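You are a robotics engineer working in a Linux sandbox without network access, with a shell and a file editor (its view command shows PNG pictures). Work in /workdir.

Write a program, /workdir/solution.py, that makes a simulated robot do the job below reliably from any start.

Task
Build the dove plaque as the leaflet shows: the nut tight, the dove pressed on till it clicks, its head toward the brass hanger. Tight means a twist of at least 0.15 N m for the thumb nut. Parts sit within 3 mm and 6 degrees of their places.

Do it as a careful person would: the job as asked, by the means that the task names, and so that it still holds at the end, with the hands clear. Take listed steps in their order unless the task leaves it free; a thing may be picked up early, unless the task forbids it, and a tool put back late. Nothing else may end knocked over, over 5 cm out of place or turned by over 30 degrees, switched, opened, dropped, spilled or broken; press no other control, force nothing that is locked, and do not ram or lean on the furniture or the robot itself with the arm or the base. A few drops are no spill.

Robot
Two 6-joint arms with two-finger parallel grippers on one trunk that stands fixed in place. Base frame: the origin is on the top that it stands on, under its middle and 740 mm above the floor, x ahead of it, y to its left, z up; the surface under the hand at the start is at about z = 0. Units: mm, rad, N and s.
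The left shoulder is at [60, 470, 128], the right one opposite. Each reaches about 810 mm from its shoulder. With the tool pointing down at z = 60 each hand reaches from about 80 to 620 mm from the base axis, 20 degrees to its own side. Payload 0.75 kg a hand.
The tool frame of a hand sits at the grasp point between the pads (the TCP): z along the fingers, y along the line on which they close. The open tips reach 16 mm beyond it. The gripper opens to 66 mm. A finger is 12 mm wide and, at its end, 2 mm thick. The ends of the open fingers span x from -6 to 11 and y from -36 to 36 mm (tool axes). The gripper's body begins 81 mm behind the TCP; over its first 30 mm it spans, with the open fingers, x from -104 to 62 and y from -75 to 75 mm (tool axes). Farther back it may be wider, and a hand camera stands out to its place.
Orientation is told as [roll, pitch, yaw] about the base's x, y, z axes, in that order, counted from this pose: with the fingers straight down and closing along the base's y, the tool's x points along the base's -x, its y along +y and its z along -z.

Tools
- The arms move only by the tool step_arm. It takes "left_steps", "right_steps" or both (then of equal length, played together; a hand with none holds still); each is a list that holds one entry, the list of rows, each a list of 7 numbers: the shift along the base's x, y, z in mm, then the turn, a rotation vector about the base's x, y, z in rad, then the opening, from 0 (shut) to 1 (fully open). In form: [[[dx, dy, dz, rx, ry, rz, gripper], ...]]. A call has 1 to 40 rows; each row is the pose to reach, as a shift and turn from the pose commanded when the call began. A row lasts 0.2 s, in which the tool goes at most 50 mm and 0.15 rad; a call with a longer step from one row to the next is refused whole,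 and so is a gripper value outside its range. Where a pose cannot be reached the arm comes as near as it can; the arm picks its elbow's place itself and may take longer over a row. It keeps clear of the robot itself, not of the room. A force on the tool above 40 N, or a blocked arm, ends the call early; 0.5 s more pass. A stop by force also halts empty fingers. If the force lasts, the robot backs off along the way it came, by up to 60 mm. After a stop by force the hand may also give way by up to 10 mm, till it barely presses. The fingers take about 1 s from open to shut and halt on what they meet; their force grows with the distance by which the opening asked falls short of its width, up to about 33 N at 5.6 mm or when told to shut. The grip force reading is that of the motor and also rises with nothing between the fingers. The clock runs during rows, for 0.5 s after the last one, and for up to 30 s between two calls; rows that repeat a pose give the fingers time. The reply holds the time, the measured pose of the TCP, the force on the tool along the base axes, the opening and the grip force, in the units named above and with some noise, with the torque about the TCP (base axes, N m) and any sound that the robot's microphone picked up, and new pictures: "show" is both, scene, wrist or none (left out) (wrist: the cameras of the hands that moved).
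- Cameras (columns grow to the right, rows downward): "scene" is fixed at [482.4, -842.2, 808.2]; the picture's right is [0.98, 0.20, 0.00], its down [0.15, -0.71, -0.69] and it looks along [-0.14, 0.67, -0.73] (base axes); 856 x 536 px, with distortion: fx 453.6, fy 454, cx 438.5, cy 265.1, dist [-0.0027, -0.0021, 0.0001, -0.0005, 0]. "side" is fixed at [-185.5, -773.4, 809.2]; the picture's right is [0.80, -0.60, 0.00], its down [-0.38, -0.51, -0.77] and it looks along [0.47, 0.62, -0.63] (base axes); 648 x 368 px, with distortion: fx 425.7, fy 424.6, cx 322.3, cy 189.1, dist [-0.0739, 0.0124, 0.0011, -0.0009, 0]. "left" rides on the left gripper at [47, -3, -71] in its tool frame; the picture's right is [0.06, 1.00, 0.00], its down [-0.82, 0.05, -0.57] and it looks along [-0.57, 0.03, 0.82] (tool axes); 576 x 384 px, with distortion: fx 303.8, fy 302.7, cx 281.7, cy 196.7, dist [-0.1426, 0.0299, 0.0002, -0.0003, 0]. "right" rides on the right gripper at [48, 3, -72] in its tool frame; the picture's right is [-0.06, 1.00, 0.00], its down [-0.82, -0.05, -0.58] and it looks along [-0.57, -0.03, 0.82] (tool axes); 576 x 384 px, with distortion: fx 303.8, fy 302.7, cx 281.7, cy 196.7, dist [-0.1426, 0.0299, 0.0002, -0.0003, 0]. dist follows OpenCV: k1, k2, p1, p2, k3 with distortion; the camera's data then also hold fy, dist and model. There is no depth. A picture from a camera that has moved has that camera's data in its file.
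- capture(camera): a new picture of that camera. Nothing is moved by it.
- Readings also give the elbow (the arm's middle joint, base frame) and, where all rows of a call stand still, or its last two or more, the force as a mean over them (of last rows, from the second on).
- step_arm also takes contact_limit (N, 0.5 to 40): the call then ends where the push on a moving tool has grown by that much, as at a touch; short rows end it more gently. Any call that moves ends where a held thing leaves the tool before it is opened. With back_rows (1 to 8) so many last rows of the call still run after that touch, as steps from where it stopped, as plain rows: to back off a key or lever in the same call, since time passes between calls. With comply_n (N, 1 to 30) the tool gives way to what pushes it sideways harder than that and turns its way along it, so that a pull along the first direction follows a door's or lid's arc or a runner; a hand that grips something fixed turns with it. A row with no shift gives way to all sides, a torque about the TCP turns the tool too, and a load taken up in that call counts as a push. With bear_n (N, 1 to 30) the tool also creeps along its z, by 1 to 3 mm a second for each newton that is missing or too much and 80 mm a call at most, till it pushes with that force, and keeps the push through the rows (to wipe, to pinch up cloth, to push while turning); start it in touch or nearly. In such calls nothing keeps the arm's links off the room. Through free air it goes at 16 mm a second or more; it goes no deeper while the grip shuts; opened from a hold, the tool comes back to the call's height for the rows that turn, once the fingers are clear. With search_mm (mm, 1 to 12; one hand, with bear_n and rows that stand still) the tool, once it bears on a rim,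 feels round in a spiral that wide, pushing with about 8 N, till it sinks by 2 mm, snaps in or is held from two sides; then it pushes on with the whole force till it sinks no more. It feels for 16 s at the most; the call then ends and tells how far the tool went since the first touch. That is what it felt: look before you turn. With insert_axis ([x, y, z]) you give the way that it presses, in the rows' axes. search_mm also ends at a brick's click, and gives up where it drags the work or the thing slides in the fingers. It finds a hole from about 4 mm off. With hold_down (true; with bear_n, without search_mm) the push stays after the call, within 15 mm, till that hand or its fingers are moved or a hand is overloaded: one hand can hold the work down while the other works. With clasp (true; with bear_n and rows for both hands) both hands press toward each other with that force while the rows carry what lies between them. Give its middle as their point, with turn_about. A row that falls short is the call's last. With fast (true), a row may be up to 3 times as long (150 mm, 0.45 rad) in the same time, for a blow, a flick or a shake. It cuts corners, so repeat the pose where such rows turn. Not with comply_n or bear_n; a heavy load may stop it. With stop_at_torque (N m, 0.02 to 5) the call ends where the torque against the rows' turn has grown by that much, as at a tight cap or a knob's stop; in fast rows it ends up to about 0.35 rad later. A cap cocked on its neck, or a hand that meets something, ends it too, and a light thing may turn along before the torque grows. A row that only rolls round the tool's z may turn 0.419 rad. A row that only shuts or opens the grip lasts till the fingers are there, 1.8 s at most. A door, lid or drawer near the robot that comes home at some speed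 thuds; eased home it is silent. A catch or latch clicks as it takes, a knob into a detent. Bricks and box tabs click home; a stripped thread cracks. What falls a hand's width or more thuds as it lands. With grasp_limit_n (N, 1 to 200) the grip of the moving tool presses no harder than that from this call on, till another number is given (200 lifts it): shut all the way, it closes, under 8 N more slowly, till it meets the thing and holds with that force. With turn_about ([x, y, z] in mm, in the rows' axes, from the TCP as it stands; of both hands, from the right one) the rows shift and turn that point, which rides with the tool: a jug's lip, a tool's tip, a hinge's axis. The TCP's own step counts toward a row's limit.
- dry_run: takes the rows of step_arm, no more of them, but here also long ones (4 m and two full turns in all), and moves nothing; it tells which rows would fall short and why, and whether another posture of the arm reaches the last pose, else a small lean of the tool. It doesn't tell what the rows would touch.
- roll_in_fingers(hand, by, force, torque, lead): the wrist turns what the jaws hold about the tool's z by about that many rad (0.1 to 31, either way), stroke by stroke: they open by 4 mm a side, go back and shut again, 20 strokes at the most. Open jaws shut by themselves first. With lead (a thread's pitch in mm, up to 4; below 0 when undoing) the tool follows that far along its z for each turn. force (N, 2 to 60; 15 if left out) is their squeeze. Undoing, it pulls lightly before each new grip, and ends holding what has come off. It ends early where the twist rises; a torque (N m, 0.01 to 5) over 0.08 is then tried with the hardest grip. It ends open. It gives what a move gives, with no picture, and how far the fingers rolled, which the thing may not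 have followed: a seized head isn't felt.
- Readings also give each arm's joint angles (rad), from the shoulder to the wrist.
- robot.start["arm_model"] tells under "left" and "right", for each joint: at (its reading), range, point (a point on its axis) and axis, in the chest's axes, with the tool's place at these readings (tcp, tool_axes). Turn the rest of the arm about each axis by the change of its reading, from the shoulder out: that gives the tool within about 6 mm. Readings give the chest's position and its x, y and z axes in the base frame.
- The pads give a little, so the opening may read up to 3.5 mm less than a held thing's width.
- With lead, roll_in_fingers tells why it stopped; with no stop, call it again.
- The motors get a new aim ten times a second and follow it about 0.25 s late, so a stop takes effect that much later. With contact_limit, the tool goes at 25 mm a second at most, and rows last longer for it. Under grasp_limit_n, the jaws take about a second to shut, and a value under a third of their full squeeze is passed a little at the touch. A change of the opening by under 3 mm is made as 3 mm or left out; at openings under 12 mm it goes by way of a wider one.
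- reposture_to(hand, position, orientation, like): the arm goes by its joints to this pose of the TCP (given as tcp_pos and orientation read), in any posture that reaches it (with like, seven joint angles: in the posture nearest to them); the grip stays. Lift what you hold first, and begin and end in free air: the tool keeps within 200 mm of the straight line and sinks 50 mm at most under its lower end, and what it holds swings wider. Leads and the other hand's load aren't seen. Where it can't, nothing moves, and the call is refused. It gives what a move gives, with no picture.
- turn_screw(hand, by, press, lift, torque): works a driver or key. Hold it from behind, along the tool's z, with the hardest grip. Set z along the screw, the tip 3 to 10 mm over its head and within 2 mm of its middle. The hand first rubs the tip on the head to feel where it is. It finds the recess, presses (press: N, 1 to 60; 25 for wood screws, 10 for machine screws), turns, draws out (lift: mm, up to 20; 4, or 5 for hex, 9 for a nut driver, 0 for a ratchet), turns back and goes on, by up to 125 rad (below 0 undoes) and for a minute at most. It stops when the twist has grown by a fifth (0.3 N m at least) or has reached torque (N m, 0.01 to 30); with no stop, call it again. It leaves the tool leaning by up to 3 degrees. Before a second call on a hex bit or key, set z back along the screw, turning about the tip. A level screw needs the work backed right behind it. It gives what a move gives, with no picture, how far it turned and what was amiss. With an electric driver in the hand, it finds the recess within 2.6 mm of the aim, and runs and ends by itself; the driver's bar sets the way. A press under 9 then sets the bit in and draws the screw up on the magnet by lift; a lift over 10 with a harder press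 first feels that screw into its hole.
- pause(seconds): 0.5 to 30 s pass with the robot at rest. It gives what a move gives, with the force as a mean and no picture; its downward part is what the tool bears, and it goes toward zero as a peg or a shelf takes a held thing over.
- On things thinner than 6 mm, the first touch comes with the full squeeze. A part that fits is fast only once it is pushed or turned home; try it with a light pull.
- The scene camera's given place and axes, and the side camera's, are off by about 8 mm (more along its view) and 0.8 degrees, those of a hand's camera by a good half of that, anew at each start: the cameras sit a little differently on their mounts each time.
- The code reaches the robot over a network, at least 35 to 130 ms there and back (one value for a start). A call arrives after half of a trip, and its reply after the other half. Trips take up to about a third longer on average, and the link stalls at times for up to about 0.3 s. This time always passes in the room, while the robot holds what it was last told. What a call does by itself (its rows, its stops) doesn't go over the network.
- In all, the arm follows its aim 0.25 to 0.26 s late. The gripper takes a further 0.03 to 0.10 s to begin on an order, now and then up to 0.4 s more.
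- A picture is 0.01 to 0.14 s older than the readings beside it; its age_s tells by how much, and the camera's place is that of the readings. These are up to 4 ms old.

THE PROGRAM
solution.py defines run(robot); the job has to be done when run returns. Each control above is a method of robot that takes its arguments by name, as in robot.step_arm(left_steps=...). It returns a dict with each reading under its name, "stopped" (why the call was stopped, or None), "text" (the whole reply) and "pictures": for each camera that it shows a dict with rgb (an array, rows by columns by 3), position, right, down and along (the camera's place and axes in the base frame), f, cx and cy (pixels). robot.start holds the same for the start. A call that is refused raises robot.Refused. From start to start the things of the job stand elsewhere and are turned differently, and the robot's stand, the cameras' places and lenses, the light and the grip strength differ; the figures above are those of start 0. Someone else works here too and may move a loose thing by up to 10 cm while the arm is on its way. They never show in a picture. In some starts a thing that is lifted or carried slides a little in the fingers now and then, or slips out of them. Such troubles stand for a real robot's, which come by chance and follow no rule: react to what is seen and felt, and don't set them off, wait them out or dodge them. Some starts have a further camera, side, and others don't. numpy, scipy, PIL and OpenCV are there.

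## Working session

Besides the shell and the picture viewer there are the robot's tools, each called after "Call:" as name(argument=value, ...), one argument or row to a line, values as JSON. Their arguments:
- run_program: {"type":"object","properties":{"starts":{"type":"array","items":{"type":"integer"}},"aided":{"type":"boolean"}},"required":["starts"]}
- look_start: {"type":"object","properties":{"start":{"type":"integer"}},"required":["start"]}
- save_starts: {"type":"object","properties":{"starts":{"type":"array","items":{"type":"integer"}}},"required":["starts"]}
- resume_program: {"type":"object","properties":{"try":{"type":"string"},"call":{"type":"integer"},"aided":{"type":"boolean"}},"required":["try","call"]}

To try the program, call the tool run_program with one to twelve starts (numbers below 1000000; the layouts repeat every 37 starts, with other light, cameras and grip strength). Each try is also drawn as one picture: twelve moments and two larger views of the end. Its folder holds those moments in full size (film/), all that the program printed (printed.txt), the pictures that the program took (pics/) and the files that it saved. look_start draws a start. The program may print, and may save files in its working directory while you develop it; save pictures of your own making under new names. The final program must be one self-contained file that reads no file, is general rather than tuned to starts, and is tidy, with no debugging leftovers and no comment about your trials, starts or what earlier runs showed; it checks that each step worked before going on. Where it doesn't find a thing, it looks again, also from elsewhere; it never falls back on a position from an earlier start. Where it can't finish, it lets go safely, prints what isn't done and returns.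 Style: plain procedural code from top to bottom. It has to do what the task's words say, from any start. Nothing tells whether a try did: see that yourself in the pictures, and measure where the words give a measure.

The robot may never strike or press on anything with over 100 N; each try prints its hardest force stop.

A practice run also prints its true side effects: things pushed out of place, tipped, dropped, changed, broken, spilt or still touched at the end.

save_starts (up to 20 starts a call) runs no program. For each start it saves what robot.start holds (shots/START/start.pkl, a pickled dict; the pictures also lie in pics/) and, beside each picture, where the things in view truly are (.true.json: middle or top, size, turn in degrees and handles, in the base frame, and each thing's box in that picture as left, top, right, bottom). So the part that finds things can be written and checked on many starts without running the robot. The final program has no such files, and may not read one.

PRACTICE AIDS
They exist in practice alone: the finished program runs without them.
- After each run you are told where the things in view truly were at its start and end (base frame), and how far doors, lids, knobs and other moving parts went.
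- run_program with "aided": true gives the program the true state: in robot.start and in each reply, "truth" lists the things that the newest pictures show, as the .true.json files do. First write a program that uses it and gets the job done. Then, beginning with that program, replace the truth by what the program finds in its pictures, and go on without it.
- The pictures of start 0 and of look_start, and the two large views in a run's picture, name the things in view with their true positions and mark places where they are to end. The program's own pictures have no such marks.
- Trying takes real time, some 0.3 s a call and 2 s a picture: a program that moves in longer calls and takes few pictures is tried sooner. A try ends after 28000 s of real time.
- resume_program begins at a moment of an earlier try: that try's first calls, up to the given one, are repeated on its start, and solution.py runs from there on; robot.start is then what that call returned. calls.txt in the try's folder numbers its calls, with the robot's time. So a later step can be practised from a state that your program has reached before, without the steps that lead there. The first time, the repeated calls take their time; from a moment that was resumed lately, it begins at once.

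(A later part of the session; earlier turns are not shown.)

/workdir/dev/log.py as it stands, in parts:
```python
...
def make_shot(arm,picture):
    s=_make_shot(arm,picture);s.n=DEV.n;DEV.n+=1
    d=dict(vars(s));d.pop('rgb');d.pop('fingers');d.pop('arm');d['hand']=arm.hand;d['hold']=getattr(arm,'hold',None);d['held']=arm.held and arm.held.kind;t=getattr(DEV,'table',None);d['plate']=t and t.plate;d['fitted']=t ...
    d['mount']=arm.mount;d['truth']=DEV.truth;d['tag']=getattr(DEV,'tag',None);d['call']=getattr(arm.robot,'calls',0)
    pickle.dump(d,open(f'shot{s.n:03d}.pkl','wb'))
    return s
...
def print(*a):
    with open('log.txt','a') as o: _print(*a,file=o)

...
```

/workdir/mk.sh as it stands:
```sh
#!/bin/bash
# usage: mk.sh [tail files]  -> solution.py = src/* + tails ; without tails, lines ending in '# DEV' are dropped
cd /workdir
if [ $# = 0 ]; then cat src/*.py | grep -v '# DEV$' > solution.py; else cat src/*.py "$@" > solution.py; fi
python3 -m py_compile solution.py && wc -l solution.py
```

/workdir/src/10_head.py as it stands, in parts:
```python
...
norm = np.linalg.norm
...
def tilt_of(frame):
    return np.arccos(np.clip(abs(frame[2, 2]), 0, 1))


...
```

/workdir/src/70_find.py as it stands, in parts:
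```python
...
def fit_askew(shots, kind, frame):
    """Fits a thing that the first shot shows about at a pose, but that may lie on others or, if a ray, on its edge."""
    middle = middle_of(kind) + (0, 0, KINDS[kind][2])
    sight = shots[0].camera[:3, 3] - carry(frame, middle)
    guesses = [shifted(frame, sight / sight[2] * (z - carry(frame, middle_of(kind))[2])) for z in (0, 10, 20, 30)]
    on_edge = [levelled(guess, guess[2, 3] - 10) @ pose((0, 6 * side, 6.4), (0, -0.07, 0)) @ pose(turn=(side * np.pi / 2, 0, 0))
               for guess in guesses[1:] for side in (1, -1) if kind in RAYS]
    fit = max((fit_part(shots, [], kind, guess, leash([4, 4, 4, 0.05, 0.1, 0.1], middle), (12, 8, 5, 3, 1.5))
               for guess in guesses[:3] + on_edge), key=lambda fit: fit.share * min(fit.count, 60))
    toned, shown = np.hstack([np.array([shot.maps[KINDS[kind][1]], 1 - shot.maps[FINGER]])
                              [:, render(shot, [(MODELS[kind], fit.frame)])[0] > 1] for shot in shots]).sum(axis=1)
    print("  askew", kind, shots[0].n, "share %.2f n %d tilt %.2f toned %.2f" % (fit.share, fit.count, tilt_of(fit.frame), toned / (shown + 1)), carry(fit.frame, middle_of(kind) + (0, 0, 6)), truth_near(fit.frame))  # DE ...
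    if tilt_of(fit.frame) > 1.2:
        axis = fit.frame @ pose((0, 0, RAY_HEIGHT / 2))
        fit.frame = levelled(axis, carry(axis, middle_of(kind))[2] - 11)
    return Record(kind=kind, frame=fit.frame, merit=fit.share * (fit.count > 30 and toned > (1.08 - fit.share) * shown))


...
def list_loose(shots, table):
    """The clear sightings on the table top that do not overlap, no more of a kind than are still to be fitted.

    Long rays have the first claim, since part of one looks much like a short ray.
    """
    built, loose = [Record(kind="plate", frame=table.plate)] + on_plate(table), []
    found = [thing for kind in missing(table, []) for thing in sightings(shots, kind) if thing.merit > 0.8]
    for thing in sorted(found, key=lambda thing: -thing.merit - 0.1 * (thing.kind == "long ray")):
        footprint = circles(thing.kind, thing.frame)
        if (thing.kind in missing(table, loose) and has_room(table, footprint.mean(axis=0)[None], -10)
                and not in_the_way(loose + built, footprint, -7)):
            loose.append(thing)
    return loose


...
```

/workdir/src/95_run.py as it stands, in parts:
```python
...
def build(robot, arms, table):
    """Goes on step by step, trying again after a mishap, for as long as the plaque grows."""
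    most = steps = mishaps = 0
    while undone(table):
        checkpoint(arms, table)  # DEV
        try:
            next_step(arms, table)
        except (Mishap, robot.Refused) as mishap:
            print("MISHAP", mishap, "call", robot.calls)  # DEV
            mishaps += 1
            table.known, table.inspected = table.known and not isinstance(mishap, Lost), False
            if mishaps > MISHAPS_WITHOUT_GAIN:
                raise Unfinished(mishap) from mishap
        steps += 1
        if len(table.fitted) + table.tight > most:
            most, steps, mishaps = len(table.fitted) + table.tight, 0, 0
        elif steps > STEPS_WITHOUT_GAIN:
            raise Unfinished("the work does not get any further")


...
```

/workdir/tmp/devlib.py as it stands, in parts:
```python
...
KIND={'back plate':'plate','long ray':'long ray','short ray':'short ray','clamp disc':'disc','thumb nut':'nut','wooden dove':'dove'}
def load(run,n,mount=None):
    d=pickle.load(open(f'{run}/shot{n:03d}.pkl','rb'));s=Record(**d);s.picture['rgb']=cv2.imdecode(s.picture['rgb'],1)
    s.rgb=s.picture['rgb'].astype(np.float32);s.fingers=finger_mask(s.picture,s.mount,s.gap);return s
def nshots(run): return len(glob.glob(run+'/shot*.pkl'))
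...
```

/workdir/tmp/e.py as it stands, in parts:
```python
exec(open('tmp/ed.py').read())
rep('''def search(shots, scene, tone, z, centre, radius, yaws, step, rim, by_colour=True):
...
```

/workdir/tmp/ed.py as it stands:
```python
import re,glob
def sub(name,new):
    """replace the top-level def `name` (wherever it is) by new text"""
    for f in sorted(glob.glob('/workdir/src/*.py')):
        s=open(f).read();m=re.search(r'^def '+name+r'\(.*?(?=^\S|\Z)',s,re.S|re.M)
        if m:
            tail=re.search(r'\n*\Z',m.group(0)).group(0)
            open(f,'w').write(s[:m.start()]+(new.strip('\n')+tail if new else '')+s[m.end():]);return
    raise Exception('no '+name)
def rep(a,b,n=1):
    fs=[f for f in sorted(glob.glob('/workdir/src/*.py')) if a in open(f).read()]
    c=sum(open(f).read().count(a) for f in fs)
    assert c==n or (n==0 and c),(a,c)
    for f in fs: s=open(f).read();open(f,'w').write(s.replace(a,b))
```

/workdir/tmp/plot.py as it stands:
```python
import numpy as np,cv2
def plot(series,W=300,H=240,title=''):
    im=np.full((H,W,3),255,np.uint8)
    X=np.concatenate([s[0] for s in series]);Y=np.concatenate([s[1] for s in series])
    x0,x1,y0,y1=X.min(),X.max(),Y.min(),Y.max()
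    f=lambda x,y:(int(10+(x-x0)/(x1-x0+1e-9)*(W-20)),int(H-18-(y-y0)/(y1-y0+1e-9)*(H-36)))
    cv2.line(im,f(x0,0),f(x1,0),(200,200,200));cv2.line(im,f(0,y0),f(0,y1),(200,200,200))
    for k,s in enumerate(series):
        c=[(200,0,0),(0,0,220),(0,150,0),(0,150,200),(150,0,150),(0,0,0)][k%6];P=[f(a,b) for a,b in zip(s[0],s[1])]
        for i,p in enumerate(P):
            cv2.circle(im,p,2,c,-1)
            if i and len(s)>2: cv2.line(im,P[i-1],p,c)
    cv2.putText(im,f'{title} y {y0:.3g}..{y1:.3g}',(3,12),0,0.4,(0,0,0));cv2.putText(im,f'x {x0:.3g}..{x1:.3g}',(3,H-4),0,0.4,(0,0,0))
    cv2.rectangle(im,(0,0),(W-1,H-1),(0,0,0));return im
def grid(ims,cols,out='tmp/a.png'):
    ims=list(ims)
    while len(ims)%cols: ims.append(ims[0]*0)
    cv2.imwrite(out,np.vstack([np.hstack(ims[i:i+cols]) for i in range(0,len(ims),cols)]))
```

```bash
cd /workdir && cat > tmp/as1.py <<'E'
exec(open('/workdir/tmp/devlib.py').read())
import re,os
R=[]
for r in sorted(glob.glob('runs/05[0-9]*')+glob.glob('runs/06*')+glob.glob('runs/04[5-9]*')):
    if not os.path.exists(r+'/log.txt'): continue
    for l in open(r+'/log.txt'):
        m=re.match(r'  askew (.*?) (\d+) share (\S+) n (\d+) tilt (\S+) toned (\S+) \[(.*?)\]',l)
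        if not m: continue
        kind,n,share,cnt,tilt,toned=m[1],int(m[2]),float(m[3]),int(m[4]),float(m[5]),float(m[6]);p=np.array(m[7].split(),float)
        if not(share>0.6 and cnt>30 and toned>1.08-share and p[2]>1): continue
        T=pickle.load(open(f'{r}/shot{n:03d}.pkl','rb'))['truth']
        if not T: continue
        d=min([norm(np.array(t['centre'])-p) for t in T if KIND.get(t['name'])==kind]+[99])
        R.append((r[5:],kind,n,share,cnt,tilt,toned,round(d),round(p[2])))
ok=[x for x in R if x[7]<14];bad=[x for x in R if x[7]>=14]
print(len(ok),len(bad))
for name,L in (('ok',ok),('bad',bad)):
    print(name);H=np.histogram2d([x[3] for x in L],[x[4] for x in L],[[.6,.65,.7,.75,.8,.9,1.01],[30,40,50,60,80,100,150,200,1000]])[0];print(H.astype(int))
print('ok low');[print(x) for x in ok if x[4]<80]
print('bad high');[print(x) for x in bad if x[4]>=80]
E
python3 tmp/as1.py; grep -n "fit_askew\|find_stray" src/*.py
```

```text
293 32
ok
[[ 0  0  0  3  0  1  0 13]
 [ 0  1  0  1  0  4  3 18]
 [ 0  0  0  0  0  2  1 18]
 [ 0  0  1  0  0  3  5 21]
 [ 0  0  1  0  0  2  4 87]
 [ 0  1  0  2  0  2  0 99]]
bad
[[3 8 0 2 1 0 0 5]
 [0 1 0 0 1 1 0 1]
 [2 0 1 0 0 0 0 0]
 [0 0 0 0 2 0 0 0]
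 [1 1 0 0 0 0 0 1]
 [0 0 0 1 0 0 0 0]]
ok low
('045_start36', 'long ray', 75, 0.75, 50, 1.56, 0.93, 10, 10)
('054_start178', 'long ray', 174, 0.92, 65, 1.56, 0.87, 9, 20)
('054_start178', 'long ray', 177, 1.0, 62, 1.55, 0.92, 8, 10)
('055_start124', 'short ray', 31, 0.63, 66, 1.56, 0.87, 4, 6)
('055_start124', 'short ray', 32, 0.69, 77, 1.56, 0.84, 3, 6)
('056_start249', 'long ray', 45, 0.85, 57, 1.55, 0.84, 5, 10)
('056_start249', 'long ray', 122, 0.91, 42, 1.57, 0.9, 5, 10)
('064_start2042', 'long ray', 319, 0.66, 45, 1.57, 0.95, 8, 9)
('064_start2042', 'short ray', 390, 0.61, 74, 0.07, 0.89, 12, 12)
('064_start2042', 'short ray', 390, 0.61, 74, 0.07, 0.89, 12, 12)
bad high
('045_start138', 'short ray', 30, 0.64, 231, 0.03, 0.99, 99, 6)
('045_start138', 'short ray', 30, 0.66, 93, 1.52, 1.0, 99, 9)
('045_start138', 'short ray', 31, 0.64, 233, 0.03, 0.99, 99, 6)
('045_start138', 'short ray', 32, 0.66, 250, 0.03, 0.99, 99, 6)
('055_start120', 'short ray', 139, 0.69, 110, 0.07, 0.93, 23, 24)
('055_start120', 'short ray', 218, 0.62, 241, 0.09, 0.94, 98, 8)
('055_start120', 'short ray', 219, 0.62, 92, 1.52, 0.99, 99, 7)
('055_start132', 'dove', 164, 0.82, 366, 0.01, 0.97, 18, 7)
('064_start2042', 'long ray', 112, 0.76, 90, 1.54, 0.33, 16, 4)
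('064_start2042', 'long ray', 112, 0.76, 90, 1.54, 0.33, 16, 4)
('064_start2042', 'short ray', 141, 0.62, 212, 0.08, 0.91, 99, 15)
('064_start2042', 'short ray', 142, 0.63, 211, 0.08, 0.91, 99, 15)
src/70_find.py:172:def fit_askew(shots, kind, frame):
src/70_find.py:196:def find_stray(shots, table, kind, place):
src/70_find.py:202:            tried = [fit_askew(ordered, kind, frame) for frame in stray_places(ordered[:1], table, kind, place[:2, 3], 140, 2)[:4]]
src/70_find.py:309:            while strays := list(filter(None, (find_stray(unexplained(close, table, other), table, other, place)
src/80_hands.py:101:    seen = fit_askew(shots, thing.kind, thing.frame)
src/80_hands.py:103:        seen = find_stray(shots, table, thing.kind, thing.frame) or seen
```

```bash
cd /workdir && python3 - <<'E'
exec(open('tmp/ed.py').read())
rep('''merit=fit.share * (fit.count > 30 and toned > (1.08 - fit.share) * shown))''','''merit=fit.share * credible)''')
rep('''    if tilt_of(fit.frame) > 1.2:
        axis = fit.frame''','''    credible = fit.count * fit.share > 35 and toned > (1.08 - fit.share) * shown
    if tilt_of(fit.frame) > 1.2:
        axis = fit.frame''')
rep('''if thing.merit > 0.8]
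    for thing in sorted(found, key=lambda thing: -thing.merit - 0.1 * (thing.kind == "long ray")):''','''if thing.merit > 0.76]
    for thing in sorted(found, key=lambda thing: -thing.merit - 0.1 * (thing.kind == "long ray" and thing.merit > 0.8)):''')
rep('''        except (Mishap, robot.Refused) as mishap:
            print("MISHAP"''','''        except (Mishap, robot.Refused, ValueError) as mishap:
            print("MISHAP"''')
rep('''table.known and not isinstance(mishap, Lost), False''','''table.known and not isinstance(mishap, (Lost, ValueError)), False''')
E
sed -n 1,40p src/10_head.py; cat src/90_centre.py
```

```text
"""Builds the dove plaque: long rays, short rays, clamp disc, thumb nut, dove.

The arms' readings are some millimetres and degrees off, while the dovetails have half a
millimetre of play. So every part is measured with the hand cameras, by fitting a model of
its edges, and each move is reckoned from what the camera of the moving hand sees.
Units are mm, rad and N. A pose is a 4 x 4 matrix.
"""
import cv2
import numpy as np
from scipy.ndimage import gaussian_filter1d
from scipy.optimize import least_squares
from scipy.spatial.transform import Rotation

HANDS = ("left", "right")
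inv = np.linalg.inv
norm = np.linalg.norm


class Record:
    """Some values kept together by name."""

    def __init__(self, **values):
        self.__dict__.update(values)


class Mishap(Exception):
    """A step has not worked and is to be tried again."""


class Lost(Mishap):
    """A thing has to be looked for before the step is tried again."""


class Unfinished(Exception):
    """The job cannot be taken any further."""


# ---------------------------------------------------------------- poses

def pose(position=(0, 0, 0), turn=(0, 0, 0)):
# ---------------------------------------------------------------- the disc, the nut and the dove

DISC_SEAT = PLATE_TOP + RAY_HEIGHT
NUT_SEAT = DISC_SEAT + DISC_HEIGHT
THREAD_TOP, DOVE_SEAT = 44.8, 52.8
STROKE = 10 * np.pi / 6
TIGHT, WRIST_FRICTION = 0.15, 0.05
JOINT_STIFFNESS = 280e3


def take_upright(arms, table, kind, suits=lambda arm, grasp: True):
    """Takes the one thing of its kind with an upright hand, after laying it nearer if only a leaning hand reaches it."""
    things = [thing for thing in table.loose if thing.kind == kind]
    if not things:
        raise Lost(f"the {kind} is missing")
    for _ in range(3):
        arm = take(arms, table, things[0], lambda arm, grasp: tilt_of(grasp) > 0.1 or suits(arm, grasp))
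        if tilt_of(arm.hold) < 0.1:
            return arm, things[0]
        put_aside(arm, table)
    raise Mishap(f"the {kind} cannot be taken upright")


def facing(arm, table):
    """The yaw on the plate of a round held thing at which the wrist is not rolled."""
    return heading(arm, table.plate[:3, 3]) - yaw_of(table.plate) + yaw_of(DOWN @ arm.hold)


def over_bolt(arm, table, entry, aside):
    """Lines the held thing up over the bolt, after a look past it from so far aside; gives the plate's pose."""
    for _ in range(3):
        planned = table.plate
        view = max((planned @ entry @ inv(arm.hold) @ pose((0, side * aside, 0)) for side in (1, -1)),
                   key=lambda tool: (can_take(arm, table, tool), tool[0, 3] - 3 * reach_of(arm, tool)))
        travel(arm, table, view, above=16)
        hover(arm, view, 12)
        plate = see_both(arm, table)
        if not can_take(arm, table, plate @ entry @ inv(arm.hold)) or tilt_of(arm.hold) > 0.15:
            break
        if apart(plate, planned) < 12:
            line_up(arm, plate @ entry, (0.4, 0.4))
            return plate
    raise Mishap(f"the {arm.held.kind} cannot be put on as it is held")


def onto_bolt(arm, entry):
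    """Lowers the held thing over the bolt's end, feeling round for its hole in wider and wider circles if it lands beside that."""
    lower(arm, held_from(arm, entry)[2] + 5, 1)
    for size in np.arange(0.007, 0.04, 0.005):
        print("  onto" if held_from(arm, entry)[2] < -3.5 else "  poked", held_from(arm, entry) * K6, bearing_down(arm))  # DEV
        if held_from(arm, entry)[2] < -3.5:
            return
        turn_wrist(arm, [(size * np.sin(angle), size * np.cos(angle), 0) for angle in np.arange(0, 7.5, 0.5)] + [(0, 0, 0)])
    ease(arm)
    raise Mishap(f"the {arm.held.kind} did not go onto the bolt")


def see_on_bolt(shot, table, kind, seat):
    """Measures how a thing sits on the bolt; gives its pose on the plate, or None if it is not there."""
    below = Record(plate=table.plate, fitted=[thing for thing in table.fitted if thing.kind != kind])
    plate = watch_plate(shot, below, [(MODELS[kind], table.plate @ seat)])
    table.plate = below.plate
    fit = fit_part([shot], plate_scene(below, plate), kind, plate @ seat,
                   leash([0.5, 0.5, 5, 0.01, 0.01, 0.1]), (10, 6, 3, 1.5))
    print("  ON BOLT", kind, shot.n, "share %.2f" % fit.share, six(inv(plate) @ fit.frame) * K6, truth_of(kind))  # DEV
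    return inv(plate) @ fit.frame if fit.share > 0.55 and apart(fit.frame, plate) < 2.5 else None


def slip_on(arms, table, kind, height, aside):
    """Slips the disc or the nut down the bolt till it rests at that height."""
    arm, thing = take_upright(arms, table, kind)
    seat = flat(0, 0, facing(arm, table), height)
    plate = over_bolt(arm, table, levelled(seat, BOLT_TOP), aside)
    onto_bolt(arm, plate @ levelled(seat, BOLT_TOP))
    move_joints(arm, line(arm, arm.joints, (0, 0, 3 - held_from(arm, plate @ seat)[2])), step=5)
    lower(arm, held_from(arm, plate @ seat)[2] - 0.5, 1)
    let_go(arm)
    seen = see_on_bolt(look_down(arm), table, kind, seat)
    if seen is None:
        raise Lost(f"the {kind} is not on the bolt")
    if kind == "disc" and seen[2, 3] > height + 2.7:
        thing.frame = table.plate @ seen
        raise Mishap("the disc does not lie down on the rays")
    note_fitted(table, thing, seen)


def roll(arm, angle, pace=0.4, **options):
    """Turns the wrist alone by so much in each row; tells whether the torque ended that."""
    command = arm.joints + arm.lead
    path = [command + (0, 0, 0, 0, 0, part) for part in np.linspace(0, angle, int(abs(angle) / pace) + 2)[1:]]
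    take_readings(arm, arm.robot.step_arm(**as_rows(arm, path), **options))
    arm.lead = path[-1] - arm.joints
    if arm.reply["stopped"]:
        note_stop(arm)
    return bool(arm.reply["stopped"])


def ease(arm):
    """Takes the command back to where the joints are, so that the hand neither presses nor springs when it opens."""
    arm.ways = np.zeros(6)
    rest = arm.joints + trail(arm, arm.joints, arm.ways)
    send(arm, list(np.linspace(arm.joints + arm.lead, rest, 6)[1:]) + [rest])


def press(arm, force):
    """Adds about so much to the downward push, by winding up the shoulder and the elbow, each for its lever."""
    elbow_lever = FOREARM * np.sin(arm.joints[1] + arm.joints[2])
    sink(arm, force * reach_of(arm, arm.tool) ** 2 / JOINT_STIFFNESS, force * elbow_lever / JOINT_STIFFNESS)


def twist(arm):
    """The mean of some readings of the torque with which the wrist turns clockwise."""
    axis = tool_pose(arm.hand, arm.joints)[:3, 2]
    return -np.mean([arm.robot.pause(seconds=0.5)[arm.hand + "_moment"] @ axis for _ in range(5)])


def grip_nut(arm, table, nut):
    """Measures how high the nut sits and shuts the fingers on it, the wrist rolled back and in line with the bolt."""
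    def grasp(plate):
        turn = heading(arm, plate[:3, 3]) - yaw_of(plate) + STROKE / 2
        return plate @ flat(0, 0, turn, max(NUT_SEAT + 5.5, nut.seat[2, 3] + 4)) @ DOWN @ pose((-0.8, 0, -FINGERTIPS[2]))

    arm.grip = GRIPS["nut"].opening / 66
    travel(arm, table, grasp(table.plate), above=45)
    shot = look(arm)
    for thing in (nut, table.fitted[-2]):
        seen = see_on_bolt(shot, table, thing.kind, thing.seat)
        if seen is None:
            raise Mishap(f"the {thing.kind} was not made out on the bolt")
        thing.seat = pose((0, 0, seen[2, 3])) if thing is nut else seen
    reach_down(arm, grasp(watch_plate(shot, table)))
    set_grip(arm, 0)
    if abs(arm.gap - GRIPS["nut"].width + 0.5) > 3:
        raise Mishap("the fingers did not shut on the nut")


def holds_twist(arm, wanted):
    """Turns on in small steps as long as the nut resists; tells whether it then takes the twist wanted."""
    for step in range(14):
        roll(arm, 0.035)
        torque = twist(arm) - WRIST_FRICTION
        print("  twist %.3f" % torque, arm.reply[arm.hand + "_contact_force"][2])  # DEV
        if torque > wanted:
            return True
        if step > 1 and torque < 0.6 * TIGHT:
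            break
    return False


def tighten_nut(arms, table):
    """Screws the nut down stroke by stroke, pressing on it so that the plate does not turn along.

    The twist counts only with the fingertips clear of the disc, and with a margin for the reading's errors.
    """
    nut = table.fitted[-1]
    arm = busy_arm(arms, table)
    for margin in [1.6] * 11 + [1.4] * 4:
        grip_nut(arm, table, nut)
        press(arm, 9)
        table.tight = (nut.seat[2, 3] < NUT_SEAT + 2.2 and holds_twist(arm, margin * TIGHT)
                       and carry(arm.tool, FINGERTIPS)[2] > NUT_SEAT + 1)
        if not table.tight:
            roll(arm, STROKE / 2 - arm.joints[5], 0.2, stop_at_torque=TIGHT)
        print("  tips %.1f" % carry(arm.tool, FINGERTIPS)[2], arm.reply[arm.hand + "_contact_force"][2])  # DEV
        ease(arm)
        let_go(arm)
        if table.tight:
            return
    raise Mishap("the nut does not get tight")


def find_hanger(arm, table):
    """Looks behind which white slot the hanger is, and counts the plate's yaw from there."""
    shares = np.zeros(6)
    for roll_angle in (0, 1.57, -1.57, 2.9):
        shot = view_plate(arm, table, roll_angle, 0)
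        for k in range(6):
            fit = fit_part([shot], plate_scene(table), "hanger", flat(0, 0, 2 * k * SLOT_ANGLE),
                           leash([1, 1, 0.1, 0.001, 0.001, 0.01]), (3, 1.5))
            shares[k] = max(shares[k], fit.share * (fit.count > 30))
        print("  hanger", shot.n, shares)  # DEV
        if shares.max() > max(0.6, np.sort(shares)[-2] + 0.25):
            turn = flat(0, 0, 2 * shares.argmax() * SLOT_ANGLE)
            table.plate = table.plate @ turn
            for thing in table.fitted:
                thing.seat = inv(turn) @ thing.seat
            return
    raise Mishap("the hanger was not made out")


def has_clicked(arm):
    return "snap" in arm.heard or "click" in arm.heard


def press_home(arm, table):
    """Presses the held dove on, harder and harder, till it clicks; where no click is heard, a light pull tells if it is fast."""
    for _ in range(10):
        if not has_clicked(arm) and bearing_down(arm) < 30:
            press(arm, 4)
            print("  press", arm.reply[arm.hand + "_contact_force"], "%.1f" % held_from(arm, table.plate)[2], arm.heard)  # DEV
    if not has_clicked(arm):
        ease(arm)
        sink(arm, -10)
        if held_from(arm, see_both(arm, table))[2] > DOVE_SEAT + 2.5:
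            raise Mishap("the dove did not click")
        lower(arm, held_from(arm, table.plate)[2] - DOVE_SEAT, 1)


def fit_dove(arms, table):
    """Presses the dove onto the bolt's end with its head toward the hanger."""
    find_hanger(busy_arm(arms, table), table)
    entry = pose((0, 0, BOLT_TOP))
    arm, dove = take_upright(arms, table, "dove", lambda arm, grasp: can_take(arm, table, table.plate @ entry @ grasp, 0.05))
    plate = over_bolt(arm, table, entry, 0)
    arm.heard = ""
    try:
        onto_bolt(arm, plate @ entry)
        if abs(held_from(arm, see_both(arm, table))[5]) > 0.05:
            turn_wrist(arm, [(0, 0, held_from(arm, table.plate)[5])])
        press_home(arm, table)
    except Mishap:
        if not has_clicked(arm):
            raise
    note_fitted(table, dove, pose((0, 0, DOVE_SEAT)))
    arm.held = None
    ease(arm)
    let_go(arm)
    seen = see_on_bolt(look_down(arm), table, "dove", dove.seat)
    if seen is None or abs(yaw_of(seen)) > 0.09 or abs(seen[2, 3] - DOVE_SEAT) > 3:
        raise Unfinished("the dove has clicked, but it was not seen to sit straight")
```

```bash
cd /workdir && sed -i "s/d\['mount'\]=arm.mount;/d['mount']=arm.mount;d['gains']=arm.gains;/" dev/log.py && sed -i "s/s.rgb=s.picture\['rgb'\].astype(np.float32);s.fingers=finger_mask(s.picture,s.mount/s.rgb=balanced(s.picture['rgb'],d.get('gains',np.ones(3)));s.fingers=finger_mask(s.picture,s.mount/" tmp/devlib.py && ./mk.sh dev/log.py && df -h /workdir | tail -1
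```

```text
2201 solution.py
/dev/vda        252G   18G   64G  22% /
```

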